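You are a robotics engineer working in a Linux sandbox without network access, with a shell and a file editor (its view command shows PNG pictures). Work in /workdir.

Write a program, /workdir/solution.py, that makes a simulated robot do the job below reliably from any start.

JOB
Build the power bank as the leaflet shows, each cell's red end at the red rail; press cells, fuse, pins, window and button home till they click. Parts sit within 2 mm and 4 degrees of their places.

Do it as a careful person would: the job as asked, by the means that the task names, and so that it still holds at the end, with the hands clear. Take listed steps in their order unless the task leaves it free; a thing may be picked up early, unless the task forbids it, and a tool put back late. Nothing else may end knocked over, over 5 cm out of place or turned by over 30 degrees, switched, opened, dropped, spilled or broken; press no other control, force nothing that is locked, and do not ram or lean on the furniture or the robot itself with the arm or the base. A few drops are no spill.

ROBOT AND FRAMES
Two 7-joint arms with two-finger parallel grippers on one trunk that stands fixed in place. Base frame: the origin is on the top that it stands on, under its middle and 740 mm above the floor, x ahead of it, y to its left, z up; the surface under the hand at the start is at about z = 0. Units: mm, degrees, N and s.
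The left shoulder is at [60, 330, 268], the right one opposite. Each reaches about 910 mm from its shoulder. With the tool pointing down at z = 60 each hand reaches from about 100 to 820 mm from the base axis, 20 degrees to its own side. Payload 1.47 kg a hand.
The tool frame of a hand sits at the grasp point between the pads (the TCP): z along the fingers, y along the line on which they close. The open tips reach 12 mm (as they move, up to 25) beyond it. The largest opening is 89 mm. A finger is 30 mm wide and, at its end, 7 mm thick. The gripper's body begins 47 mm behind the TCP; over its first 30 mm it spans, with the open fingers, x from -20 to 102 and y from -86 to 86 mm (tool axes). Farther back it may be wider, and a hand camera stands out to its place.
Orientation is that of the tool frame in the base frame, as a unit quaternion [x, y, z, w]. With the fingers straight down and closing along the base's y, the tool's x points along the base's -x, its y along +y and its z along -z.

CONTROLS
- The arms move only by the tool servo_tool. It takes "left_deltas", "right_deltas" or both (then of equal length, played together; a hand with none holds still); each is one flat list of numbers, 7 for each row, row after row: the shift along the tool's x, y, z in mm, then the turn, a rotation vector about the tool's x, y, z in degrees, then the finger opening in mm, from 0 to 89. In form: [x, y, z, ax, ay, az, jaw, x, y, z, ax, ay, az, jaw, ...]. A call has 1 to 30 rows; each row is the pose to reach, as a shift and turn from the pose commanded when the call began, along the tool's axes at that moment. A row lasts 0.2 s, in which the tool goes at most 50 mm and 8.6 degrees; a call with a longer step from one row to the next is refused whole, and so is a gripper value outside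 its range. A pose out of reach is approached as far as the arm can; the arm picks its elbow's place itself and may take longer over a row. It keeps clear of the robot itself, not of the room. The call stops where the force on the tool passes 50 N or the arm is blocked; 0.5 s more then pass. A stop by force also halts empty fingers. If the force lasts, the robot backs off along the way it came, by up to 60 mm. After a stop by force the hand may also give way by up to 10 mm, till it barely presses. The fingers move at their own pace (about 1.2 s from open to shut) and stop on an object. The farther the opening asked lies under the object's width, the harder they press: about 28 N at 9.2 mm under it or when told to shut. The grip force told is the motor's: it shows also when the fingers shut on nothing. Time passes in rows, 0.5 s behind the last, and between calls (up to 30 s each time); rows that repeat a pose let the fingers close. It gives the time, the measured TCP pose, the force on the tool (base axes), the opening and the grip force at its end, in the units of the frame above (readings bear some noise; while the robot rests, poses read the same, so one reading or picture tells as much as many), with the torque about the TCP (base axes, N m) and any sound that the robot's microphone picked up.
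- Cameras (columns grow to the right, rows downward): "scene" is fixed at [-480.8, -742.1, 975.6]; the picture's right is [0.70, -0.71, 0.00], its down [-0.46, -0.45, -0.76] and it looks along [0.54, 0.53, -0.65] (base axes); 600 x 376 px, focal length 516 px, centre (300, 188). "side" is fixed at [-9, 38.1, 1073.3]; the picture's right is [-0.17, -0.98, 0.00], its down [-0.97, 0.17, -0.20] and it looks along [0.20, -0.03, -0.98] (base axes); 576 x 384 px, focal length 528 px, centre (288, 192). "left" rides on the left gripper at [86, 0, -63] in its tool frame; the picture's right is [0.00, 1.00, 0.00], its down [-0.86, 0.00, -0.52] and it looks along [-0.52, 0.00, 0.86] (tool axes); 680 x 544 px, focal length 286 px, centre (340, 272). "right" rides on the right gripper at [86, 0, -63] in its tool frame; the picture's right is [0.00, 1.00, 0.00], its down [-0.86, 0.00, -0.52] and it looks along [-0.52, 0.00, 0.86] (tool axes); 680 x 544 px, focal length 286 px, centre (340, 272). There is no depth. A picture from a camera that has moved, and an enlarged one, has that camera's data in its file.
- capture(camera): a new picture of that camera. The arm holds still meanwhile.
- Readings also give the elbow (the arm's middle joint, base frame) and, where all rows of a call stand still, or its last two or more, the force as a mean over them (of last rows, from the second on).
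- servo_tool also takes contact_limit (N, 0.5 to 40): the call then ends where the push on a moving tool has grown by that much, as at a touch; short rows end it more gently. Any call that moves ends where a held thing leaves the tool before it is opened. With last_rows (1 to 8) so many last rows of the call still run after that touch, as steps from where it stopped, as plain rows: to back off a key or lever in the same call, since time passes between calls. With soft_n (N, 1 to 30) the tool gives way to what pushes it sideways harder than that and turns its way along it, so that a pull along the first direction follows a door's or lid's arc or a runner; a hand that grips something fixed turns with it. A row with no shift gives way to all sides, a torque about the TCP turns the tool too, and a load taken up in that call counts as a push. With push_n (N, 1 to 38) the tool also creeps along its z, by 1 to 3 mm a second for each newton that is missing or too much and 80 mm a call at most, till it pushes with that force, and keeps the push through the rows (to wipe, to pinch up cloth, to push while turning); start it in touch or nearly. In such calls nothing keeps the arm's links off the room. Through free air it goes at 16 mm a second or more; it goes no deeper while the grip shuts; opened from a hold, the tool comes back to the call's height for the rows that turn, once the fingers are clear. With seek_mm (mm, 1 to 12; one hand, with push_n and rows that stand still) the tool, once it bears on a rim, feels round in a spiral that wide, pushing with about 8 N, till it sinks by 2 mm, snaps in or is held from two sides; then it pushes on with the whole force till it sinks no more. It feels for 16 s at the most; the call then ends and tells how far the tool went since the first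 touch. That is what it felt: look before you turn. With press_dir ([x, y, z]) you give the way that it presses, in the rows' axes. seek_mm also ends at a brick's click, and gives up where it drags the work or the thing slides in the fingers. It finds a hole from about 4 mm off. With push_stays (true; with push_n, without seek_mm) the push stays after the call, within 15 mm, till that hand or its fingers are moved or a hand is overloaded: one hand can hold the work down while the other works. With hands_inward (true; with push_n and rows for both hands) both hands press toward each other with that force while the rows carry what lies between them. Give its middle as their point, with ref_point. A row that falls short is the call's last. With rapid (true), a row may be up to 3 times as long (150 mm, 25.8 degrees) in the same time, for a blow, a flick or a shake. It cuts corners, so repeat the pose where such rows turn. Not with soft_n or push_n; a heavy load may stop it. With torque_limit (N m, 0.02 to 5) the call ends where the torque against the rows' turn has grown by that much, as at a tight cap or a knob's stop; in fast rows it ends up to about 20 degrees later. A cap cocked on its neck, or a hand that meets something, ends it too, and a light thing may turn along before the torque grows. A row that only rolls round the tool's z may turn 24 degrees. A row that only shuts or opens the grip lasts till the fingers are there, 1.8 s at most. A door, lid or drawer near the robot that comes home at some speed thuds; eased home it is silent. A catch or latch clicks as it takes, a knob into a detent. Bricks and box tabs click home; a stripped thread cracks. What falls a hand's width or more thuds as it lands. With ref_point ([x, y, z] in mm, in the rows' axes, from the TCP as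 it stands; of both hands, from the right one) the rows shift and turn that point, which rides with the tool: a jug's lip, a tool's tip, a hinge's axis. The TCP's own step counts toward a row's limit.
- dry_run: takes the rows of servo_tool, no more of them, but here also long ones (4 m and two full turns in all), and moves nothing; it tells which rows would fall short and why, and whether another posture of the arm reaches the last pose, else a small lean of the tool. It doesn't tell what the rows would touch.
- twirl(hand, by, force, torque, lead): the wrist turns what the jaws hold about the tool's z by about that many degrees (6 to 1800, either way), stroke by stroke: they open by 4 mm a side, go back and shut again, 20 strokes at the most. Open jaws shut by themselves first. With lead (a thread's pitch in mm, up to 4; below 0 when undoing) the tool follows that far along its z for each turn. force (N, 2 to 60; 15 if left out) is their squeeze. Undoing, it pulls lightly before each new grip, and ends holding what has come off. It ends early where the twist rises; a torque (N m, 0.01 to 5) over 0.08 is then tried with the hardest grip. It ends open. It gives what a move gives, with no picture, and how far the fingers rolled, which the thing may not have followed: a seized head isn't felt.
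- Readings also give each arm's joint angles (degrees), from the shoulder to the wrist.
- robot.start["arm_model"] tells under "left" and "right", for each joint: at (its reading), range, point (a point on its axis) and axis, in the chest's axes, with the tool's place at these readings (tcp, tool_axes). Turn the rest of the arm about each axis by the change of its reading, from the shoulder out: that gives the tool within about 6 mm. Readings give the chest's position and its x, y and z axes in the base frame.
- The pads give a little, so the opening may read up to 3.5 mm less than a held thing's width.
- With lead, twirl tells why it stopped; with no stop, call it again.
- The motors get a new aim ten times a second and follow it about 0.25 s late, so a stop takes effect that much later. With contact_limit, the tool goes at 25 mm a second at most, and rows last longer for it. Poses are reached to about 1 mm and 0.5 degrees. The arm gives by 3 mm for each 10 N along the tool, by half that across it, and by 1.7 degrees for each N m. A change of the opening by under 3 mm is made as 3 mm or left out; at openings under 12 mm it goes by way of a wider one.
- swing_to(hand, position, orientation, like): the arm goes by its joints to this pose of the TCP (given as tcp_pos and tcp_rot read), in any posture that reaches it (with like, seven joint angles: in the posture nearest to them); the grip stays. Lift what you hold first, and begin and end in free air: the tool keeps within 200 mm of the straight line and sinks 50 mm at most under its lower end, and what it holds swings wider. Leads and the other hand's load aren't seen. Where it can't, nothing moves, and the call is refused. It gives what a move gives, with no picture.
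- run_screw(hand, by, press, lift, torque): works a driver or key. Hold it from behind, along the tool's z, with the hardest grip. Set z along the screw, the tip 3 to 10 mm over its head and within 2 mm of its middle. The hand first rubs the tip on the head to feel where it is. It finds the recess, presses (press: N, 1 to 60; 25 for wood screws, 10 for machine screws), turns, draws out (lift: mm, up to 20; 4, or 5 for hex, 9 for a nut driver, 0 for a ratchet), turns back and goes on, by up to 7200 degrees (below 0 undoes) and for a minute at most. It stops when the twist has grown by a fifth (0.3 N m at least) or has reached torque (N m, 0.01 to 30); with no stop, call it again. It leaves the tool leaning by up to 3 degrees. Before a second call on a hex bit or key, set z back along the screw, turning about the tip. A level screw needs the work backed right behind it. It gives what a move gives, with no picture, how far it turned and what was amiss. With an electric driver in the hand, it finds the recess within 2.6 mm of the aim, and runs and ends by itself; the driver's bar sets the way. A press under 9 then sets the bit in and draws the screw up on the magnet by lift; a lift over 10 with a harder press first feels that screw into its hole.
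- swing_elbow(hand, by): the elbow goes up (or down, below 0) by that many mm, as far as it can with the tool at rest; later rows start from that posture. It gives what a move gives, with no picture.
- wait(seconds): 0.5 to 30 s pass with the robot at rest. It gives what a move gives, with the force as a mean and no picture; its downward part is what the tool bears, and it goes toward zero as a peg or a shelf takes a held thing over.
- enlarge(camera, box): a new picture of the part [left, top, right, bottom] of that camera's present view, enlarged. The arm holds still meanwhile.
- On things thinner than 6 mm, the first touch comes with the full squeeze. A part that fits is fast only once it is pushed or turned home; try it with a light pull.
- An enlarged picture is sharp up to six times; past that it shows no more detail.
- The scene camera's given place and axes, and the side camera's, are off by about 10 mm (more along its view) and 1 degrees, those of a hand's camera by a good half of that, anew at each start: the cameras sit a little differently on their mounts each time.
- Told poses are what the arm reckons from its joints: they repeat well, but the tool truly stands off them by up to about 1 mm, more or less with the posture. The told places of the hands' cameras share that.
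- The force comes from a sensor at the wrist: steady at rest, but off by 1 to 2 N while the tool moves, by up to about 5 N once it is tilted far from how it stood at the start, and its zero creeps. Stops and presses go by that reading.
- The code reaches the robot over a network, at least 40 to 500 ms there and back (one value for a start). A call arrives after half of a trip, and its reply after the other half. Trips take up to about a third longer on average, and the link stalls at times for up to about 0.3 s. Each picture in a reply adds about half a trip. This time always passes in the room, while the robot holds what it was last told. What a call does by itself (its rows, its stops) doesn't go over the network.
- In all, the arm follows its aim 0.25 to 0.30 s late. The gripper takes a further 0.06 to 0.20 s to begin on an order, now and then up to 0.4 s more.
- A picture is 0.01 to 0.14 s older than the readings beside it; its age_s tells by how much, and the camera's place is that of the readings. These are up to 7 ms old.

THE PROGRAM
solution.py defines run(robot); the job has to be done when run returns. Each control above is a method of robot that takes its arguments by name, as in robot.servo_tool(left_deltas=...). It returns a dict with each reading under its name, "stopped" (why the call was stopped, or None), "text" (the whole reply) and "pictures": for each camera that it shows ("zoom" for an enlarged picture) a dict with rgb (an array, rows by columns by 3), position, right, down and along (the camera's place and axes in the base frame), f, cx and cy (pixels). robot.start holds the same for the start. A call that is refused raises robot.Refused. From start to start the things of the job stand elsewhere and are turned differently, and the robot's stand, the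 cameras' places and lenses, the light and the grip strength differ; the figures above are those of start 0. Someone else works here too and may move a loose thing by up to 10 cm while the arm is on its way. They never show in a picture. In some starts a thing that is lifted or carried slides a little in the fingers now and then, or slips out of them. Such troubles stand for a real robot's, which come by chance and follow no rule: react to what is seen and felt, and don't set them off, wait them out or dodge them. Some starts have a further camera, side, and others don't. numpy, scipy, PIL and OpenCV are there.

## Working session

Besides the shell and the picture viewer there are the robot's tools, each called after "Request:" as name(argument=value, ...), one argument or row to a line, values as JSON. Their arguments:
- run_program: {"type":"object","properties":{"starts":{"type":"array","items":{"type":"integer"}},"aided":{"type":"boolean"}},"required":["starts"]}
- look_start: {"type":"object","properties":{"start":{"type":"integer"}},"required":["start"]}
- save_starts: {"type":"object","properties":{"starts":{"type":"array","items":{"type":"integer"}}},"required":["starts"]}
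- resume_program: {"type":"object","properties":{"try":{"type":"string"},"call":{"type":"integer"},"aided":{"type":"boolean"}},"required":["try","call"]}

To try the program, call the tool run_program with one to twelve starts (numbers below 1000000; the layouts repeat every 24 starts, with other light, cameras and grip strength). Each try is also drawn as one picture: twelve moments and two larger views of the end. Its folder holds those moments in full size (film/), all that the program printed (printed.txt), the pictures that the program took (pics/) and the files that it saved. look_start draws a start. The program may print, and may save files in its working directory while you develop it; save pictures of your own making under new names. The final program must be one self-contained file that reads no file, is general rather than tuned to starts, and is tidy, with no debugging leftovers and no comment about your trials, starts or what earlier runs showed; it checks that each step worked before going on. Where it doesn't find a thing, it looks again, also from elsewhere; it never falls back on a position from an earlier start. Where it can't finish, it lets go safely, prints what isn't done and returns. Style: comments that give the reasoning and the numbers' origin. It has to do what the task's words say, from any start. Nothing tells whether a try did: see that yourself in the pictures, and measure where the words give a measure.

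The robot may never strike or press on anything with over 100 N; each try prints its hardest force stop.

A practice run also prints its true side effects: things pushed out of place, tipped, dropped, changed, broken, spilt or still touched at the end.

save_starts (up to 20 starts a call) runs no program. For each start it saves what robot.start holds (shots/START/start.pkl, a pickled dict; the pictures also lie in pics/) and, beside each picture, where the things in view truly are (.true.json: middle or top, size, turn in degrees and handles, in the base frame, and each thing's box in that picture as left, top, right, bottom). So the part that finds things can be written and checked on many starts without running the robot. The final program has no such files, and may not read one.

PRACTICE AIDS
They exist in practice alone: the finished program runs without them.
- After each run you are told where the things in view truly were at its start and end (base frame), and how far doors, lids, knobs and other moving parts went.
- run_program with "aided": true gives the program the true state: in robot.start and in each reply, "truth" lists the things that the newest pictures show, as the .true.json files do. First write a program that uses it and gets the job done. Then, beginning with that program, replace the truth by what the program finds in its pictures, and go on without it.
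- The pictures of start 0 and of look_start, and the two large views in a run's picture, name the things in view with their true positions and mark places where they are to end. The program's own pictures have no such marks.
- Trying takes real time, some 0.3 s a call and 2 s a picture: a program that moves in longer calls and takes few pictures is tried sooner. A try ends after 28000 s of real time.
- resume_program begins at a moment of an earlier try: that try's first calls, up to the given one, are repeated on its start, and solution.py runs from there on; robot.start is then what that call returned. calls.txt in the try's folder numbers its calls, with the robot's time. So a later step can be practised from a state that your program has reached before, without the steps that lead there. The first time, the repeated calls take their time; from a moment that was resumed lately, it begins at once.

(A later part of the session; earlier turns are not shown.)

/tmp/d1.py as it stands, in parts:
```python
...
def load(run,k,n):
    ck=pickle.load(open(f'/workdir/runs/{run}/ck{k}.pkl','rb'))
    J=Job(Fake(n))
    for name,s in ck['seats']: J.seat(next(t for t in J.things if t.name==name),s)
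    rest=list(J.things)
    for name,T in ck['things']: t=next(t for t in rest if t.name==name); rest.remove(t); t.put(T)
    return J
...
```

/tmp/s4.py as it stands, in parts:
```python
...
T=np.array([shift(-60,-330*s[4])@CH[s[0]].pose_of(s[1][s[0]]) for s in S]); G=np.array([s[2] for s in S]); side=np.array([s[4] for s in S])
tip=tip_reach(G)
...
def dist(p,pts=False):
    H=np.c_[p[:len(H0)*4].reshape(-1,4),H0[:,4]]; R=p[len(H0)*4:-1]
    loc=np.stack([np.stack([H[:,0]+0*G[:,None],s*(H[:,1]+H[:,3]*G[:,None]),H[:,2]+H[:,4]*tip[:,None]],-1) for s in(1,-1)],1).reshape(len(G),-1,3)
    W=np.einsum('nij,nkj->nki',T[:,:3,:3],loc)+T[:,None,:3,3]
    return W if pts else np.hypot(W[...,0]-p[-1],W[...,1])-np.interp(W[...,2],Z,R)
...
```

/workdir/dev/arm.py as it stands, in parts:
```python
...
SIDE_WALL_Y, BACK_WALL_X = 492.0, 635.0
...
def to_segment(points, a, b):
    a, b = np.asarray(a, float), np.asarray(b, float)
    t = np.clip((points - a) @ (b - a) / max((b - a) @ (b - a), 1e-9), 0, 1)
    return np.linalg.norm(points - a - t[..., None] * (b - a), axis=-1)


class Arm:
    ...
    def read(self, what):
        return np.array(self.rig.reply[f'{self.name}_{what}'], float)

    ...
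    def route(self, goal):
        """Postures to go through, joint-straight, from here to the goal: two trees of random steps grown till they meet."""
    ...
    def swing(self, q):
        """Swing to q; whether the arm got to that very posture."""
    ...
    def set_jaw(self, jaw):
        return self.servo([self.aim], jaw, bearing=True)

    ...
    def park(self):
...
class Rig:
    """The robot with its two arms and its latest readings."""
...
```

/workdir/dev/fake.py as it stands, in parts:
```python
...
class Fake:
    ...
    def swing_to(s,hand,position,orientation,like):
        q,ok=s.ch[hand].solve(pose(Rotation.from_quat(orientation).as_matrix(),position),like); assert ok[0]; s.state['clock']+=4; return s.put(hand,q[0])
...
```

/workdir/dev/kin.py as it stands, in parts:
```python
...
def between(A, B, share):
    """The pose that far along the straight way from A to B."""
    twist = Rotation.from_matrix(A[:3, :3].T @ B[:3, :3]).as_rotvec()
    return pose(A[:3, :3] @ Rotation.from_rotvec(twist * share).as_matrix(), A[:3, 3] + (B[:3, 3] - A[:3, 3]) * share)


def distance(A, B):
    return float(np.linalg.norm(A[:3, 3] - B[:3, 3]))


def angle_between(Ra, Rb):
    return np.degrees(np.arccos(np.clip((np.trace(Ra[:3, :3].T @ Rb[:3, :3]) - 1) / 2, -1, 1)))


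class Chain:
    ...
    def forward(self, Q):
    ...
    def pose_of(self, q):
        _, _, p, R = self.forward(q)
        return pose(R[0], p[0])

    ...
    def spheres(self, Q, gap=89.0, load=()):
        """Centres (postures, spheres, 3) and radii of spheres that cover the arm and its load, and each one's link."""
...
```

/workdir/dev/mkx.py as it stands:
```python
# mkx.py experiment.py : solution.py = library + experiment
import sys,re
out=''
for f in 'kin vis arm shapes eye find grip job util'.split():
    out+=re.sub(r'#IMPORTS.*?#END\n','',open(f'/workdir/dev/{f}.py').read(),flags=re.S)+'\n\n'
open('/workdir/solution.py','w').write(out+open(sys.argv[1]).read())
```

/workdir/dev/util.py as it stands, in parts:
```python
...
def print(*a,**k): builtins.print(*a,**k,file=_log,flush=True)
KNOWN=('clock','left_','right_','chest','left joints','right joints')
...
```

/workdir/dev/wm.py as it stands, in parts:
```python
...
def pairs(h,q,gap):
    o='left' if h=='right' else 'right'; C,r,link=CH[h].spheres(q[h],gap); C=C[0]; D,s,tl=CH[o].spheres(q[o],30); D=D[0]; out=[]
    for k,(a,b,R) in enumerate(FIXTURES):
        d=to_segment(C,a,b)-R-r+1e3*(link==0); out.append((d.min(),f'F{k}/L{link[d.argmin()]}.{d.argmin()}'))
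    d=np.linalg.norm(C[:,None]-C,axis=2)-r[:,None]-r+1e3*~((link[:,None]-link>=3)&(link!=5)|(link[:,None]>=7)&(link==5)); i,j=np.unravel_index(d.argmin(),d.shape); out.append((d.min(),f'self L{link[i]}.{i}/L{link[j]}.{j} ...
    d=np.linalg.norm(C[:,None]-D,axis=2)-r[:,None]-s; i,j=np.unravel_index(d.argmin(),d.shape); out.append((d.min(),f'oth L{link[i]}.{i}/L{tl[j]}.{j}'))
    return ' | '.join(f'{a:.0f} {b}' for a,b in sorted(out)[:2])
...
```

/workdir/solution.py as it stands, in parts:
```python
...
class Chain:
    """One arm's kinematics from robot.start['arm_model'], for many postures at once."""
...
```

View /tmp/a.png

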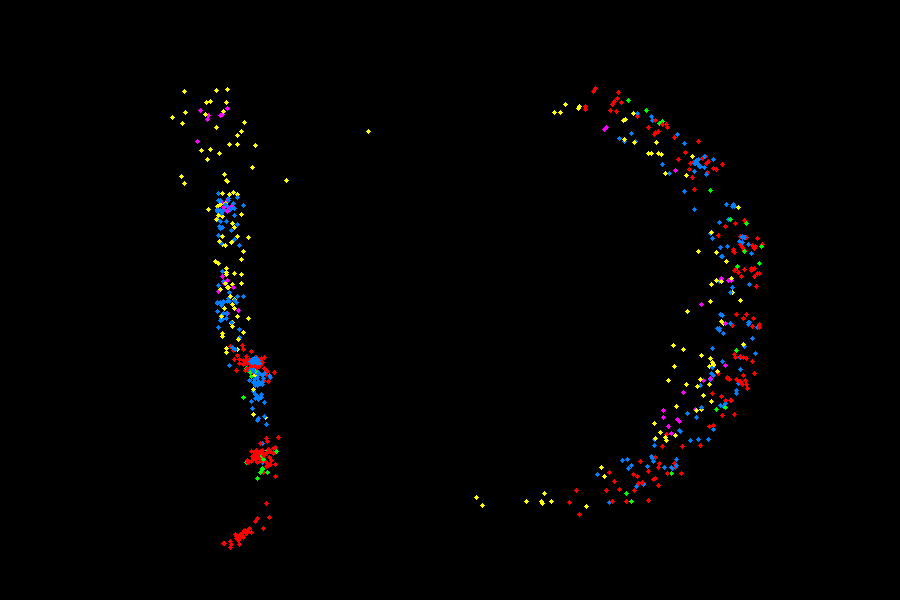

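```bash
cd /workdir/dev; export OMP_NUM_THREADS=1 OPENBLAS_NUM_THREADS=1; cat > /tmp/s5.py <<'EOF'
exec(open('/tmp/s4.py').read().split('H0=')[0])
from collections import Counter
D=load('/workdir/runs/032_start13/out.pkl')+load('/workdir/runs/032_start9/out.pkl')
print(Counter(re.sub(r'[\d.]+','N',d['t'].split('degrees',1)[-1])[:230] for d in D).most_common(5))
H0=np.array([(0,0,-14,.45,1),(0,38,-51,.38,0),(88,1,-78,0,0),(-39,11,-100,0,0)],float)
C0=np.array([(10,0,62,0,0,0,65.),(0,0,180,0,0,100,70)]); C0[0,3:6]=20,15,20
def dist(p):
    H=np.c_[p[:len(H0)*4].reshape(-1,4),H0[:,4]]; C=p[len(H0)*4:-3].reshape(-1,7)
    loc=np.stack([np.stack([H[:,0]+0*G[:,None],s*(H[:,1]+H[:,3]*G[:,None]),H[:,2]+H[:,4]*tip[:,None]],-1) for s in(1,-1)],1).reshape(len(G),-1,3)
    W=np.einsum('nij,nkj->nki',T[:,:3,:3],loc)+T[:,None,:3,3]
    return (np.linalg.norm(np.maximum(np.abs(W[:,:,None]-C[:,:3])-np.abs(C[:,3:6]),0),axis=3)-C[:,6]).min(2)-np.tile(np.r_[0,p[-3:]],2)
p0=np.r_[H0[:,:4].ravel(),C0.ravel(),0,0,0]+.1; w=np.r_[np.tile([.2,.2,.1,10],len(H0)),np.full(14,.05),.1,.1,.1]
p=p0
for soft in (1,.3):
    f=lambda p: np.r_[-soft*np.log(np.exp(-dist(p)/soft).sum(1)),(p-p0)*w]
    p=least_squares(f,p,loss='soft_l1',f_scale=2,max_nfev=60).x; d=dist(p); print(np.percentile(d.min(1)[:383],[0,5,25,50,75,95,100]))
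print(np.c_[p[:len(H0)*4].reshape(-1,4),np.bincount(d.argmin(1)%len(H0),minlength=len(H0))]); print(p[len(H0)*4:]); print(d.min(1)[383:].round())
for k in range(4): print(k,np.percentile(d.min(1)[d.argmin(1)%4==k],[0,5,50,95,100]))
EOF
timeout 550 python3 /tmp/s5.py; grep -B12 "187 swing_to\|221 swing_to" ../runs/031_start47/log.txt | grep -v "^   [pe]" | cut -c1-220 | tail -5
```

```text
[('; no clear posture reaches the last pose from here)', 480)]
[-16.04  -4.74  -1.5    0.02   1.91   4.04   7.51]
[-16.22  -4.83  -1.65  -0.08   1.78   3.95   7.31]
[[ -0.43  -0.19 -13.19   0.54 161.  ]
 [  1.08  38.04 -49.89   0.38 131.  ]
 [ 89.52   3.62 -79.7   -0.03  90.  ]
 [-38.38  13.42 -97.15  -0.1   27.  ]]
[  9.29   0.43  64.91  19.29   7.93  12.35  71.64   1.83  -0.17 180.1    7.33  -0.   100.1   78.49   0.02  -0.67   1.4 ]
[-1.  0. -1.  1.  2.  4.  5.  3.  0. -0.  0.  4.  4.  5. -1. -0.  1.  0.  2.  2. -0. -1.  2. -2. -3.  3.]
0 [-6.35 -3.16 -0.08  3.64  5.89]
1 [-5.11 -3.64 -0.08  4.48  7.18]
2 [-16.22 -12.29   0.14   4.19   7.31]
3 [-10.15  -7.63   0.28   2.74   4.34]
approach [-0.39 -0.42  0.37] #216 371.4 left [350.4, 13.9, 208.7] F [-0.4, 0.1, 0.0] gap 12.1 0.1 
closed #217 373.0 left [350.6, 14.3, 208.3] F [-0.7, 0.3, -0.4] gap 5.3 26.5 
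given #219 375.7 left [350.7, 14.3, 208.8] F [-0.5, -0.1, -0.3] gap 5.3 26.8 
proceed install 9.4
   !! 221 swing_to [] stopped (left hand): the arm was blocked (forearm on something outside); the commanded pose is now the measured one
```

```bash
cd /workdir/dev; export OMP_NUM_THREADS=1 OPENBLAS_NUM_THREADS=1; cat > /tmp/s6.py <<'EOF'
import sys; sys.path.insert(0,'/workdir/dev')
from wm import *
for run in glob.glob('/workdir/runs/031*'):
  W=load(run+'/swings.pkl'); low=[]
  for i,(h,q0,q,got,oq,j,oj) in enumerate(W):
    C,r,link=CH[h].spheres(np.linspace(q0,q,30),j); room=(SIDE_WALL_Y-C[...,1]-r)[:,link>0].min(1); low.append(room.min())
    if np.abs(got-q).max()>10:
        print(run[-2:],i,h,'\n',q0,'\n',q,'\n',got,'\n',room[::3].round()); C,r,link=CH[h].spheres(got,j); d=SIDE_WALL_Y-C[0,:,1]-r; k=d.argmin(); print(d[k].round(),link[k],k,C[0,k].round(), 'elbow',CH[h].forward(got)[0][0,3].round())
        if run[-2:]=='47': print(W[i-1][:4],W[i+1][:4])
  print(run[-2:],len(W),np.sort(low)[:8].round())
EOF
python3 /tmp/s6.py; sed -n 218,223p ../runs/031_start47/calls.txt
```

```text
42 100 [17. 17. 19. 19. 20. 20. 23. 23.]
30 288 [-2. 15. 16. 17. 17. 18. 19. 19.]
47 48 left 
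 [ 98.4  36.  -87.9 119.4  68.7 107.1 152.2] 
 [ 92.99 -12.07 -40.21 143.58  -8.39  49.7  -75.41] 
 [ 85.3 -22.2 -33.8 159.3 -37.   40.5  40.1] 
 [ 98.  98.  99. 100. 101. 102. 103.  90.  72.  55.]
-8.0 3 17 [154. 455. 537.] elbow [ 84. 402. 556.]
('right', array([ 32.6, -40.8,  -4.3, 162. ,  57.7,  42.9, 113.2]), array([ 45. , -35. , -70. , 120. , -25. ,  80. , 113.2]), array([ 45.6, -35.7, -70.2, 119.8, -25.6,  80.4, 113.9])) ('left', array([ 85.3, -22.2, -33.8, 159.3, -37. ,  40.5,  40.1]), array([123.93, -12.02, -80.6 , 131.19, -36.35,  74.21,  53.46]), array([119.2,  -8.2, -76.7, 131.5, -33.4,  72.2,  50.9]))
47 196 [-8. 17. 19. 19. 19. 21. 21. 23.]
27 39 left 
 [101.6  36.5 -91.  120.8  68.5 107.2 152.6] 
 [136.45  27.2  -64.67 122.36  32.93  50.03 -52.76] 
 [ 96.4  42.  -74.2 104.8  51.8 108.3 129.7] 
 [92. 86. 80. 74. 68. 63. 57. 52. 47. 43.]
100.0 0 0 [ 60. 330.  27.] elbow [ 87. 119. 476.]
27 405 [11. 14. 15. 15. 15. 17. 17. 18.]
37 38 left 
 [ 71.8  30.6  -3.2  85.7   0.8 121.6  -7.7] 
 [122.59  32.4  -58.13 124.5  -44.92 122.39 -34.97] 
 [ 72.1  19.2  -2.9 121.5 -50.2 139.4 -19. ] 
 [128. 123. 119. 114. 107.  98.  89.  80.  72.  63.]
100.0 0 0 [ 60. 330.  27.] elbow [108. 192. 527.]
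37 117 [16. 18. 18. 18. 20. 21. 22. 23.]
218 395.0 s enlarge
219 398.6 s servo_tool
220 398.8 s enlarge
221 399.1 s enlarge
222 399.4 s enlarge
223 399.8 s enlarge
```

```bash
cd /workdir/dev; export OMP_NUM_THREADS=1 OPENBLAS_NUM_THREADS=1; cat > /tmp/s7.py <<'EOF'
import sys; sys.path.insert(0,'/workdir/dev')
from wm import *
def props(h,q0,q,oq,j):
    Q=np.linspace(q0,q,25); p=CH[h].forward(Q)[2]; o='left' if h=='right' else 'right'
    pr=min(((int(x.split()[0]),x) for x in [pairs(h,{h:a,o:oq},j).split(' | ')[0] for a in Q[::3]]))
    return to_segment(p,p[0],p[-1]).max(), min(p[0,2],p[-1,2])-p[:,2].min(), np.abs(q-q0)[:6].max(), abs(q-q0)[6], pr
A=[]
for run in sorted(glob.glob('/workdir/runs/031*')+glob.glob('/workdir/runs/028*')):
  for i,(h,q0,q,got,oq,j,oj) in enumerate(load(run+'/swings.pkl')):
    a=props(h,q0,q,oq,j); off=np.abs(got-q).max(); A.append((*a[:4],a[4][0],off))
    if off>9: print(run[-11:],i,h,q.round(),'off',(got-q).round(),np.round(a[:4]),a[4][1])
  for l in open(run+'/log.txt'):
    if l.startswith('SWING REF') and '031' in run:
        h=l.split()[2]; q0,q,oq=[np.array(eval(x)) for x in re.findall(r'\[[^\]]*\]',l)]; a=props(h,q0,q,oq,float(l.split()[-2])); print('  ref',h,np.round(a[:4]),a[4][1])
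A=np.array(A); print(len(A),np.percentile(A,[0,5,50,90,99,100],axis=0).round())
EOF
python3 /tmp/s7.py | cut -c1-170 | tail -40
```

```text
028_start13 0 left [  53.    3.  -57.  112.    1.  105. -147.] off [-14.  -1.  14.  -0.  -1.   0.   1.] [27. 16. 44.  5.] 67 self L7.35/L5.29
028_start13 1 left [  90.    0.  -92.  112.   -5.   80. -140.] off [-51.   0.  51.  -0.   0.   0.  -0.] [ 5.  3. 51.  7.] 67 self L7.35/L5.29
028_start13 5 right [  85.    0. -120.  108.    0.   80.  140.] off [-10.  -0.  10.  -0.  -0.   0.   0.] [ 3.  0. 14.  1.] 65 F4/L8.45
028_start13 18 right [  85.    0. -120.  108.    0.   80.    6.] off [-13.   1.  13.   0.   1.  -0.  -0.] [11.  8. 31.  1.] 68 self L7.35/L5.29
028_start13 29 left [ 90.   0. -92. 112.  -5.  80.  19.] off [-10.   1.  10.  -0.   1.   0.  -0.] [ 17.   0. 107.   2.] 67 self L7.35/L5.29
028_start13 34 right [  85.    0. -120.  108.    0.   80.  -39.] off [-12.   0.  12.   0.   0.  -0.  -0.] [13.  0. 20.  2.] 41 F4/L8.46
028_start13 46 right [  85.    0. -120.  108.    0.   80.   80.] off [-20.   0.  20.  -0.  -0.   0.   0.] [53.  0. 64.  2.] 68 self L7.35/L5.29
028_start13 51 left [ 90.   0. -92. 112.  -5.  80.  23.] off [-15.   0.  14.  -0.   0.   0.   0.] [26.  0. 70.  9.] 67 self L7.35/L5.29
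028_start13 54 right [  85.    0. -120.  108.    0.   80. -140.] off [-12.  -1.  12.  -0.  -1.   0.   1.] [51.  0. 85.  8.] 67 F4/L8.45
028_start13 60 left [ 78.  41. -68. 140. -19. 124.  -9.] off [-29. -20.  27.  -2.  -1.   8.  23.] [82. 15. 47. 11.] 23 self L8.46/L0.5
028_start13 61 left [ 87.   2. -88. 114.  -6.  84. -21.] off [-15.  -1.  16.  -0.  -1.   0.   1.] [49. 25. 48. 35.] 23 self L8.46/L0.5
028_start13 62 left [ 90.   0. -92. 112.  -5.  80. -24.] off [-20.   0.  20.  -0.   0.   0.  -0.] [ 0.  0. 20.  4.] 67 self L7.35/L5.29
028_start13 89 left [ 94.  -6. -48. 145. -19.  52. 150.] off [-10.   1.  10.   0.   2.  -1.  -2.] [  1.   0.   9. 178.] 67 self L7.35/L5.29
028_start13 93 left [ 94.   3. -81. 114. -23.  98.  69.] off [-9. -1.  9. -0. -1.  1.  1.] [ 96.   0. 110.   9.] 67 self L7.35/L5.29
028_start13 105 left [ 90.   0. -92. 112.  -5.  80. 140.] off [-48.  -0.  48.   0.  -0.  -0.  -0.] [11.  0. 56.  4.] 67 self L7.35/L5.29
028_start13 109 left [ 46.  -1. -17. 112. -11.  78.  87.] off [10. -0. -9.  0. -0. -0.  0.] [13.  0. 28. 53.] 67 self L7.35/L5.29
028_start13 122 left [  90.    0.  -92.  112.   -5.   80. -140.] off [-35.  -0.  35.   0.  -0.  -0.   0.] [10.  0. 51. 24.] 67 self L7.35/L5.29
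028_start13 126 left [  57.    3.  -12.  122.   19.   75. -143.] off [ 14.   0. -14.  -0.   0.   0.  -0.] [23.  9. 33.  2.] 67 self L7.35/L5.29
028_start16 4 right [  85.    0. -120.  108.    0.   80.  135.] off [-12.  -1.  12.  -0.  -0.   0.   0.] [ 3.  0. 18.  1.] 67 F4/L8.45
028_start16 9 right [ 71.   1. -59. 127.   5.  82. 147.] off [ 13.   0. -13.   0.   0.   0.  -0.] [48.  0. 49. 12.] 68 self L7.35/L5.29
028_start16 14 right [  85.    0. -120.  108.    0.   80.    6.] off [-16.  -0.  16.  -0.  -0.   0.   0.] [57.  0. 51. 34.] 65 F4/L7.39
028_start18 3 right [  85.    0. -120.  108.    0.   80.  140.] off [-10.  -0.  11.  -0.  -0.   0.   0.] [ 3.  0. 18.  1.] 64 F4/L8.45
028_start18 19 left [ 95.  -2. -78. 125.  -2.  84. 128.] off [-29.   1.  29.   0.   1.  -0.  -1.] [61.  0. 52.  5.] 49 F1/L8.43Traceback (most recent call last):
  File "/tmp/s7.py", line 9, in <module>
    for i,(h,q0,q,got,oq,j,oj) in enumerate(load(run+'/swings.pkl')):
                                            ~~~~^^^^^^^^^^^^^^^^^^^
  File "/workdir/dev/dv.py", line 5, in load
    def load(f): return pickle.load(open(f,'rb'))
                                    ~~~~^^^^^^^^
FileNotFoundError: [Errno 2] No such file or directory: '/workdir/runs/028_start3/swings.pkl'
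```

```bash
cd /workdir/dev; export OMP_NUM_THREADS=1 OPENBLAS_NUM_THREADS=1; sed -i "s/+glob.glob('\/workdir\/runs\/028\*')//" /tmp/s7.py; python3 /tmp/s7.py | cut -c1-170 | tail -40
```

```text
  ref right [0. 0. 6. 5.] 29 oth L8.43/L0.2
  ref right [0. 0. 4. 3.] 29 oth L8.43/L0.2
  ref right [0. 0. 2. 1.] 29 oth L7.40/L0.3
  ref left [18.  3. 28. 17.] 41 F2/L3.15
  ref left [2. 0. 8. 7.] 41 F2/L3.15
  ref left [1. 0. 6. 4.] 45 F2/L3.15
  ref left [1. 0. 5. 3.] 41 F2/L3.15
031_start37 38 left [123.  32. -58. 124. -45. 122. -35.] off [-50. -13.  55.  -3.  -5.  17.  16.] [52. 11. 55. 27.] 67 self L7.35/L5.29
  ref left [17.  0. 32. 31.] 28 F2/L2.14
  ref left [51.  0. 54.  5.] 37 F2/L3.15
  ref left [ 2.  0. 19.  4.] 37 F2/L3.15
  ref left [0. 0. 6. 2.] 37 F2/L3.15
  ref left [0. 0. 4. 1.] 40 F2/L3.15
  ref left [0. 0. 3. 1.] 42 F2/L3.15
  ref left [0. 0. 2. 0.] 44 F2/L2.14
  ref right [ 23.   0.  47. 149.] 43 oth L4.23/L4.22
031_start47 48 left [ 93. -12. -40. 144.  -8.  50. -75.] off [ -8. -10.   6.  16. -29.  -9. 116.] [ 59.  25.  77. 228.] 67 self L7.35/L5.29
  ref right [44.  0. 41.  7.] 35 oth L4.22/L3.15
  ref right [ 6.  0. 13.  2.] 35 oth L4.22/L3.15
  ref right [2. 0. 9. 1.] 40 oth L4.22/L3.15
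  ref right [2. 0. 7. 0.] 35 oth L4.22/L3.15
  ref right [1. 0. 5. 0.] 38 oth L4.22/L3.15
  ref right [0. 0. 3. 0.] 41 oth L4.22/L3.15
  ref right [33.  0. 38. 16.] 26 oth L4.22/L3.15
  ref right [15.  0. 26. 10.] 29 oth L4.24/L4.22
  ref right [10.  0. 22.  9.] 26 oth L4.22/L3.15
  ref right [ 5.  0. 15.  6.] 29 oth L4.24/L4.22
  ref right [ 2.  0. 10.  4.] 29 oth L4.24/L4.22
  ref right [2. 0. 9. 5.] 32 oth L4.24/L4.22
  ref left [32. 10. 21.  0.] 67 self L7.35/L5.29
  ref left [15.  8. 22. 10.] 67 self L7.35/L5.29
  ref left [ 6.  0. 30.  5.] 67 self L7.35/L5.29
  ref left [23.  0. 41.  0.] 43 oth L8.43/L0.2
  ref right [ 35.  21. 104.   3.] 22 F2/L2.14
1106 [[  0.   0.   1.   0.  14.   0.]
 [  1.   0.  10.   0.  30.   0.]
 [ 21.   0.  38.  14.  67.   2.]
 [ 73.  13.  73. 141.  68.   4.]
 [142.  29. 106. 286.  68.   6.]
 [150.  34. 200. 322.  68. 182.]]
```

```bash
cd /workdir/dev; export OMP_NUM_THREADS=1 OPENBLAS_NUM_THREADS=1; cat > /tmp/s8.py <<'EOF'
import sys; sys.path.insert(0,'/workdir/dev')
from wm import *
h,q0,q,got,oq,j,oj=load('/workdir/runs/031_start47/swings.pkl')[48]; c=CH[h]; G=c.pose_of(q); print(c.low,c.high); print(c.pose_of(q0)[:3,3],c.pose_of(q0)[:3,2],G[:3,3],G[:3,2])
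for s in (1,1.05,1.1,1.15,1.2,1.3):
    T=c.pose_of(q0+(got-q0)*s); print(s,T[:3,3],round(distance(T,G)),round(angle_between(T,G)))
Q=np.linspace(q0,q,9); print(np.c_[c.forward(Q)[2],c.forward(Q)[3][:,:,2]])
h,q0,q,got,oq,j,oj=load('/workdir/runs/031_start37/swings.pkl')[38]; Q=np.linspace(q0,q,5); print(np.c_[c.forward(Q)[2],c.forward(Q)[3][:,:,2]],oq)
EOF
python3 /tmp/s8.py; grep -n "swing_to" ../runs/031_start47/calls.txt | awk '$3>372 && $3<392'
```

```text
[-175. -116. -175.   -3. -175.  -95. -175.] [175. 118. 175. 181. 175. 178. 175.]
[351.01  14.23 208.85] [-0.54 -0.54 -0.64] [278.18  39.07 129.94] [-0.06  0.04 -1.  ]
1 [272.85  88.81 102.52] 57 94
1.05 [266.14  71.75 113.35] 39 83
1.1 [256.42  55.16 125.31] 27 72
1.15 [243.64  39.76 137.89] 35 62
1.2 [227.89  26.17 150.51] 56 54
1.3 [188.72   6.54 173.14] 105 45
[[351.01  14.23 208.85  -0.54  -0.54  -0.64]
 [328.95  38.19 175.57  -0.59  -0.43  -0.68]
 [307.08  60.02 149.08  -0.63  -0.3   -0.72]
 [289.49  78.15 129.07  -0.63  -0.17  -0.76]
 [278.55  90.22 115.04  -0.59  -0.04  -0.81]
 [274.54  93.6  106.97  -0.51   0.06  -0.86]
 [275.67  86.25 105.73  -0.38   0.11  -0.92]
 [278.39  67.57 112.84  -0.22   0.11  -0.97]
 [278.18  39.07 129.94  -0.06   0.04  -1.  ]]
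[[189.69 -13.58 215.99  -0.3    0.79  -0.53]
 [223.11  48.19 206.23  -0.12   0.93  -0.35]
 [256.15 101.69 229.54   0.03   0.99  -0.12]
 [281.66 143.59 275.52   0.13   0.98   0.11]
 [296.06 175.27 332.42   0.18   0.93   0.33]] [  44.2  -34.4  -69.6  120.5  -24.5   79.3 -140.5]
```

```bash
cd /workdir/dev; cat > x5.py <<'EOF'
def run(robot):
    rig=Rig(robot,Hand); L,R=rig.arms
    R.park(); L.park(); L.set_jaw(0)
    q0=np.array([98.4,36.,-87.9,119.4,68.7,107.1,152.2]); q=np.array([92.99,-12.07,-40.21,143.58,-8.39,49.7,-75.41]); m=(q0+q)/2
    def go(x):
        t=rig.reply['clock']
        try: L.swing(x)
        except Failed as e: pass
        print('   ',(L.q-x).round(),round(rig.reply['clock']-t,1),[l[:150] for l in rig.reply['text'].split('\n') if not l.startswith(KNOWN)])
    for tag,way in (('halves',[m,q]),('no roll',[np.r_[q[:6],q0[6]]]),('whole',[q]),('whole',[q]),('less roll',[np.r_[q[:6],0]])):
        for x in L.route(q0): L.swing(x)
        print(tag,(L.q-q0).round())
        for x in way: go(x)
EOF
python3 mkx.py x5.py
```

```text
(no output)
```

Request:
run_program(
  starts=[47],
)

```text
start 47: the program ran to its end; ended at 60 s after 16 calls; force stops 0; side effects: none; picture: runs/033_start47/film.png
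truly, at the start (base frame, mm): power bank case middle [189.0, -89.0, 13.0], turned 31.0 degrees; socket board middle [264.0, 366.0, 8.0], turned 107.0 degrees; torch module middle [209.0, 351.0, 8.0], turned -152.0 degrees; cell pad middle [228.0, -312.0, 14.0], turned -90.0 degrees; cell pad middle [183.0, -312.0, 14.0], turned -90.0 degrees; power bank lid middle [310.0, -312.0, 18.0], turned -90.0 degrees; flat fuse middle [201.0, 48.0, 3.0], turned -11.0 degrees; round cell middle [213.0, 258.0, 13.0], turned 103.0 degrees; round cell middle [313.0, 239.0, 14.0], turned 90.0 degrees; round cell middle [313.0, 203.0, 14.0], turned -90.0 degrees; round cell middle [313.0, 167.0, 14.0], turned -90.0 degrees; round cell middle [313.0, 131.0, 14.0], turned 90.0 degrees; round cell middle [313.0, 95.0, 14.0], turned -90.0 degrees; corner pin middle [135.0, 258.0, 9.0], turned -174.0 degrees; corner pin middle [385.0, 230.0, 7.0], turned -24.0 degrees; corner pin middle [390.0, 167.0, 7.0], turned 37.0 degrees
truly, at the end (base frame, mm): power bank case middle [189.0, -89.0, 13.0], turned 31.0 degrees; socket board middle [264.0, 366.0, 8.0], turned 107.0 degrees; torch module middle [209.0, 351.0, 8.0], turned -152.0 degrees; cell pad middle [228.0, -312.0, 14.0], turned -90.0 degrees; cell pad middle [183.0, -312.0, 14.0], turned -90.0 degrees; power bank lid middle [310.0, -312.0, 18.0], turned -90.0 degrees; flat fuse middle [201.0, 48.0, 3.0], turned -11.0 degrees; round cell middle [213.0, 258.0, 13.0], turned 103.0 degrees; round cell middle [313.0, 239.0, 14.0], turned 90.0 degrees; round cell middle [313.0, 203.0, 14.0], turned -90.0 degrees; round cell middle [313.0, 167.0, 14.0], turned -90.0 degrees; round cell middle [313.0, 131.0, 14.0], turned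 90.0 degrees; round cell middle [313.0, 95.0, 14.0], turned -90.0 degrees; corner pin middle [135.0, 258.0, 9.0], turned -174.0 degrees; corner pin middle [385.0, 230.0, 7.0], turned -24.0 degrees; corner pin middle [390.0, 167.0, 7.0], turned 37.0 degrees
```

```bash
cd /workdir; cut -c1-330 runs/033*/log.txt; grep -c . runs/031_start47/calls.txt; awk '$2>372 && $2<392' runs/031_start47/calls.txt
```

```text
halves [ 0. -2.  1.  0. -1. -2.  1.]
    [ 1.  1. -1. -0.  0.  0. -0.] 3.2 []
    [ 3. -1. -3.  0. -1.  0.  1.] 3.1 []
no roll [-0. -3.  2.  0. -2. -2.  1.]
    [-4.  0.  4.  0.  1. -0. -1.] 2.4 []
whole [-0. -2.  1.  0. -2. -2.  1.]
    [-1.  0.  1. -0.  1.  0. -0.] 5.4 []
whole [ 0. -2.  1.  0. -1. -2.  1.]
    [-1.  0.  1. -0.  0.  0. -0.] 5.4 []
less roll [ 0. -2.  1.  0. -1. -2.  1.]
    [-2.  0.  2. -0.  1.  0. -1.] 4.0 []
1482
205 373.0 s servo_tool
206 374.3 s servo_tool
207 375.7 s servo_tool
208 378.4 s swing_to
209 382.6 s swing_to
210 384.8 s swing_to
211 386.9 s swing_to
212 388.8 s swing_to
213 390.6 s servo_tool
```

```bash
cd /workdir/dev; cat > /tmp/s9.py <<'EOF'
import sys; sys.path.insert(0,'/workdir/dev')
from wm import *
h,q0,q,got,oq,j,oj=load('/workdir/runs/031_start47/swings.pkl')[48]; c=Chain(load('/workdir/runs/031_start47/ck0.pkl')['start'],'left')
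def a(x): T=c.pose_of(x); return dict(hand='left',position=T[:3,3].tolist(),orientation=Rotation.from_matrix(T[:3,:3]).as_quat().tolist(),like=x.tolist())
ways=[('whole',[a(q)]),('back',[a(np.r_[got[:1]+15,q[1:]]),a((q0+q)/2),a(q0)]),('halves',[a((q0+q)/2),a(q)]),('back',[a((q0+q)/2),a(q0)]),('whole',[a(q)])]
open('/workdir/solution.py','w').write(f'''
import numpy as np
def run(robot):
    t=robot.start['clock']; print(robot.start['left_joint angles'])
    for tag,way in {ways}:
        for k in way:
            try: r=robot.swing_to(**k)
            except robot.Refused as e: print(tag,e); continue
            print(tag,(np.array(r['left_joint angles'])-k['like']).round(),round(r['clock']-t,1),[l[:250] for l in r['text'].splitlines() if not l.startswith(('clock','left_','right_','chest','left joints','right joints'))]); t=r['clock']
''')
EOF
python3 /tmp/s9.py
```

```text
(no output)
```

Request:
resume_program(
  try="031_start47",
  call=208,
)

```text
start 47: the program ran to its end; ended at 397 s after 9 calls; force stops 0; side effects: pb fuse is still touched; picture: runs/034_start47/film.png
truly, at the start (base frame, mm): power bank case middle [189.0, -89.0, 13.0], turned 31.0 degrees; socket board middle [264.0, 366.0, 8.0], turned 107.0 degrees; torch module middle [209.0, 351.0, 8.0], turned -152.0 degrees; cell pad middle [228.0, -312.0, 14.0], turned -90.0 degrees; cell pad middle [183.0, -312.0, 14.0], turned -90.0 degrees; power bank lid middle [310.0, -312.0, 18.0], turned -90.0 degrees; flat fuse middle [201.0, 48.0, 3.0], turned -11.0 degrees; round cell middle [213.0, 258.0, 13.0], turned 103.0 degrees; round cell middle [313.0, 239.0, 14.0], turned 90.0 degrees; round cell middle [313.0, 203.0, 14.0], turned -90.0 degrees; round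 cell middle [313.0, 167.0, 14.0], turned -90.0 degrees; round cell middle [313.0, 131.0, 14.0], turned 90.0 degrees; round cell middle [313.0, 95.0, 14.0], turned -90.0 degrees; corner pin middle [135.0, 258.0, 9.0], turned -174.0 degrees; corner pin middle [385.0, 230.0, 7.0], turned -24.0 degrees; corner pin middle [390.0, 167.0, 7.0], turned 37.0 degrees
truly, at the end (base frame, mm): power bank case middle [187.0, -91.0, 13.0], turned 31.0 degrees; socket board middle [254.0, -70.0, 11.0], turned 31.0 degrees; torch module middle [232.0, -34.0, 11.0], turned 31.0 degrees; cell pad middle [228.0, -312.0, 14.0], turned -90.0 degrees; cell pad middle [183.0, -312.0, 14.0], turned -90.0 degrees; power bank lid middle [310.0, -312.0, 18.0], turned -90.0 degrees; flat fuse middle [273.0, 37.0, 103.0], turned -135.0 degrees; round cell middle [213.0, 258.0, 13.0], turned 103.0 degrees; round cell middle [313.0, 239.0, 14.0], turned 90.0 degrees; round cell middle [313.0, 203.0, 14.0], turned -90.0 degrees; round cell middle [313.0, 167.0, 14.0], turned -90.0 degrees; round cell middle [313.0, 131.0, 14.0], turned 90.0 degrees; round cell middle [313.0, 95.0, 14.0], turned -90.0 degrees; corner pin middle [135.0, 258.0, 9.0], turned -174.0 degrees; corner pin middle [385.0, 230.0, 7.0], turned -24.0 degrees; corner pin middle [390.0, 167.0, 7.0], turned 37.0 degrees
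[98.5, 35.9, -87.9, 119.5, 68.7, 107.0, 152.5]
whole [ -8. -10.   6.  16. -28.  -9. 115.] 4.0 ['the left forearm leant on something, up to 30 N', 'stops so far: 1', 'stopped (left hand): the arm was blocked (forearm on something outside); the commanded pose is now the measured one']
back [-14. -10.   5.  16. -28. -10. 110.] 1.4 ['the left forearm leant on something, up to 49 N', 'hardest press of base, trunk or arm so far: 46 N', 'stops so far: 2', 'stopped (left hand): the arm was blocked (forearm on something outside); the commanded pose is now the measured one']
back [-1. -0.  1. -0. -0.  0.  0.] 2.2 ['the left forearm leant on something, up to 8 N', 'hardest press of base, trunk or arm so far: 46 N', 'stops so far: 2']
back it found no way there; nothing moved
halves [-1. -0.  1.  0. -0. -0.  0.] 1.2 ['hardest press of base, trunk or arm so far: 46 N', 'stops so far: 2']
halves [ 3. -1. -3. -0. -1.  0.  1.] 3.3 ['hardest press of base, trunk or arm so far: 46 N', 'stops so far: 2']
back [-1. -0.  2. -0. -0. -0.  0.] 3.3 ['hardest press of base, trunk or arm so far: 46 N', 'stops so far: 2']
back it found no way there; nothing moved
whole [ 2. -0. -2. -0. -1.  0.  1.] 3.5 ['hardest press of base, trunk or arm so far: 46 N', 'stops so far: 2']
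```

```bash
cd /workdir/dev; cat > /tmp/s9.py <<'EOF'
import sys; sys.path.insert(0,'/workdir/dev')
from wm import *
h,q0,q,got,oq,j,oj=load('/workdir/runs/031_start47/swings.pkl')[48]; c=Chain(load('/workdir/runs/031_start47/ck0.pkl')['start'],'left')
def a(x): T=c.pose_of(x); return dict(hand='left',position=T[:3,3].tolist(),orientation=Rotation.from_matrix(T[:3,:3]).as_quat().tolist(),like=x.tolist())
s=lambda t,j=None: a(np.r_[(q0+(q-q0)*t)[:6],(q0+(q-q0)*t)[6] if j is None else j])
ways=[('.1',[s(.1)]),('0',[s(0)]),('.3',[s(.3)]),('0',[s(0)]),('.1',[s(.1)]),('.5',[s(.5)]),('0',[s(0)]),('0 j38',[s(0,38)]),('.5',[s(.5)]),('.1',[s(.1)]),('.5',[s(.5)]),('.5 j150',[s(.5,150)]),('.5 j-75',[s(.5,-75)]),('1',[s(1)]),('1 j150',[s(1,150)]),('1',[s(1)]),('.3',[s(.3)]),('1',[s(1)]),('.1',[s(.1)])]
open('/workdir/solution.py','w').write(f'''
import numpy as np
def run(robot):
    t=robot.start['clock']; print(robot.start['left_joint angles'])
    for tag,way in {ways}:
        for k in way:
            try: r=robot.swing_to(**k)
            except robot.Refused as e: print(tag,e); continue
            print(tag,(np.array(r['left_joint angles'])-k['like']).round(),round(r['clock']-t,1),[l[:50] for l in r['text'].splitlines() if not l.startswith(('clock','left_','right_','chest','left joints','right joints'))] or ''); t=r['clock']
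''')
EOF
python3 /tmp/s9.py
```

```text
(no output)
```

Request:
resume_program(
  try="031_start47",
  call=208,
)

```text
start 47: the program ran to its end; ended at 429 s after 19 calls; force stops 0; side effects: pb fuse is still touched; picture: runs/035_start47/film.png
truly, at the start (base frame, mm): power bank case middle [189.0, -89.0, 13.0], turned 31.0 degrees; socket board middle [264.0, 366.0, 8.0], turned 107.0 degrees; torch module middle [209.0, 351.0, 8.0], turned -152.0 degrees; cell pad middle [228.0, -312.0, 14.0], turned -90.0 degrees; cell pad middle [183.0, -312.0, 14.0], turned -90.0 degrees; power bank lid middle [310.0, -312.0, 18.0], turned -90.0 degrees; flat fuse middle [201.0, 48.0, 3.0], turned -11.0 degrees; round cell middle [213.0, 258.0, 13.0], turned 103.0 degrees; round cell middle [313.0, 239.0, 14.0], turned 90.0 degrees; round cell middle [313.0, 203.0, 14.0], turned -90.0 degrees; round cell middle [313.0, 167.0, 14.0], turned -90.0 degrees; round cell middle [313.0, 131.0, 14.0], turned 90.0 degrees; round cell middle [313.0, 95.0, 14.0], turned -90.0 degrees; corner pin middle [135.0, 258.0, 9.0], turned -174.0 degrees; corner pin middle [385.0, 230.0, 7.0], turned -24.0 degrees; corner pin middle [390.0, 167.0, 7.0], turned 37.0 degrees
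truly, at the end (base frame, mm): power bank case middle [187.0, -91.0, 13.0], turned 31.0 degrees; socket board middle [254.0, -70.0, 11.0], turned 31.0 degrees; torch module middle [232.0, -34.0, 11.0], turned 31.0 degrees; cell pad middle [228.0, -312.0, 14.0], turned -90.0 degrees; cell pad middle [183.0, -312.0, 14.0], turned -90.0 degrees; power bank lid middle [310.0, -312.0, 18.0], turned -90.0 degrees; flat fuse middle [314.0, 24.0, 164.0], turned 136.0 degrees; round cell middle [213.0, 258.0, 13.0], turned 103.0 degrees; round cell middle [313.0, 239.0, 14.0], turned 90.0 degrees; round cell middle [313.0, 203.0, 14.0], turned -90.0 degrees; round cell middle [313.0, 167.0, 14.0], turned -90.0 degrees; round cell middle [313.0, 131.0, 14.0], turned 90.0 degrees; round cell middle [313.0, 95.0, 14.0], turned -90.0 degrees; corner pin middle [135.0, 258.0, 9.0], turned -174.0 degrees; corner pin middle [385.0, 230.0, 7.0], turned -24.0 degrees; corner pin middle [390.0, 167.0, 7.0], turned 37.0 degrees
[98.5, 35.9, -87.9, 119.5, 68.7, 107.0, 152.5]
.1 [-1. -2.  1.  0. -1. -1.  1.] 1.4 
0 [ 0. -2.  1.  0. -2. -2.  1.] 1.4 
.3 [-2. -2.  2.  0. -1. -1.  1.] 2.2 
0 [-0. -2.  2. -0. -1. -2.  1.] 2.3 
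.1 [ 0. -1.  0.  0. -0. -1.  0.] 1.4 
.5 [-0. -0.  1.  0. -0. -0.  0.] 2.7 
0 it found no way there; nothing moved
0 j38 [-0. -3.  2.  0. -2. -3.  1.] 1.9 
.5 [-1. -1.  1.  0. -0. -0.  0.] 1.6 
.1 [-1. -2.  1.  0. -1. -2.  1.] 2.8 
.5 [ 1.  0. -1.  0.  0.  0. -0.] 2.7 
.5 j150 [ 1.  1. -1. -0.  1.  1. -1.] 3.2 
.5 j-75 it found no way there; nothing moved
1 [ -8. -10.   6.  15. -23. -14. 100.] 3.9 ['the left forearm leant on something, up to 54 N', 'hardest press of base, trunk or arm so far: 53 N', 'stops so far: 1', 'stopped (left hand): the arm was blocked (forearm ']
1 j150 [-8.  1.  8.  0.  2. -0. -2.] 3.4 ['hardest press of base, trunk or arm so far: 53 N', 'stops so far: 1']
1 [-1.  0.  1. -0.  0.  0.  0.] 5.3 ['hardest press of base, trunk or arm so far: 53 N', 'stops so far: 1']
.3 [-2. -2.  3.  0. -1. -1.  1.] 4.4 ['hardest press of base, trunk or arm so far: 53 N', 'stops so far: 1']
1 [-1.  0.  1. -0.  0.  0. -0.] 4.4 ['hardest press of base, trunk or arm so far: 53 N', 'stops so far: 1']
.1 [-1. -2.  1.  0. -1. -2.  1.] 5.6 ['hardest press of base, trunk or arm so far: 53 N', 'stops so far: 1']
```

```bash
cd /workdir/dev; cat > /tmp/s10.py <<'EOF'
import sys; sys.path.insert(0,'/workdir/dev')
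from wm import *
h,q0,q,got,oq,j,oj=load('/workdir/runs/031_start47/swings.pkl')[48]; c=CH[h]
s=lambda t,j=None: np.r_[(q0+(q-q0)*t)[:6],(q0+(q-q0)*t)[6] if j is None else j]
ang=lambda a,b: np.degrees(np.arccos(np.clip(a@b,-1,1)))
def P(a,b,c=c):
    Q=np.linspace(a,b,41); _,_,p,R=c.forward(Q); g=R[:,2,:]; A,B=c.pose_of(a),c.pose_of(b)
    return np.round([ang(g,g[0]).max(),ang(g,g[-1]).max(),ang(g[0],g[-1]),(ang(g,g[0])+ang(g,g[-1])).max()-ang(g[0],g[-1]),np.minimum(ang(g,g[0]),ang(g,g[-1])).max(),max(angle_between(between(A,B,t),r) for t,r in zip(np.linspace(0,1,41),R))])
if __name__=='__main__':
  print('from start, from end, between, excess, far from both, off slerp')
  for tag,a,b in [('BAD',s(0),s(1)),('BAD',s(.5),s(0)),('BAD',s(.5,150),s(.5,-75)),('BAD',s(.5,150),s(1)),('ok',s(0),s(.3)),('ok',s(.1),s(.5)),('ok',s(.5),s(0,38)),('ok',s(.5),s(.1)),('ok',s(.5),s(.5,150)),('ok',s(1,150),s(1)),('ok',s(1),s(.3)),('ok',s(.3),s(1)),('ok',s(1),s(.1)),('ok',s(.5),s(1))]: print(tag,P(a,b))
EOF
python3 /tmp/s10.py
```

```text
from start, from end, between, excess, far from both, off slerp
BAD [ 72.  53.  53.  49.  45. 177.]
BAD [62. 62. 62.  4. 33.  8.]
BAD [ 73.  73.  66.  52.  59. 180.]
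BAD [ 53.  39.  39.  37.  33. 178.]
ok [39. 39. 39.  1. 20.  3.]
ok [52. 52. 52.  2. 27.  5.]
ok [18. 18. 18.  1.  9.  6.]
ok [52. 52. 52.  2. 27.  5.]
ok [59. 59. 59.  6. 32.  0.]
ok [  8.   8.   7.   6.   7. 180.]
ok [ 47.  54.  47.  27.  35. 176.]
ok [ 54.  47.  47.  27.  35. 176.]
ok [ 51.  66.  51.  42.  42. 178.]
ok [40. 39. 39. 14. 25.  7.]
```

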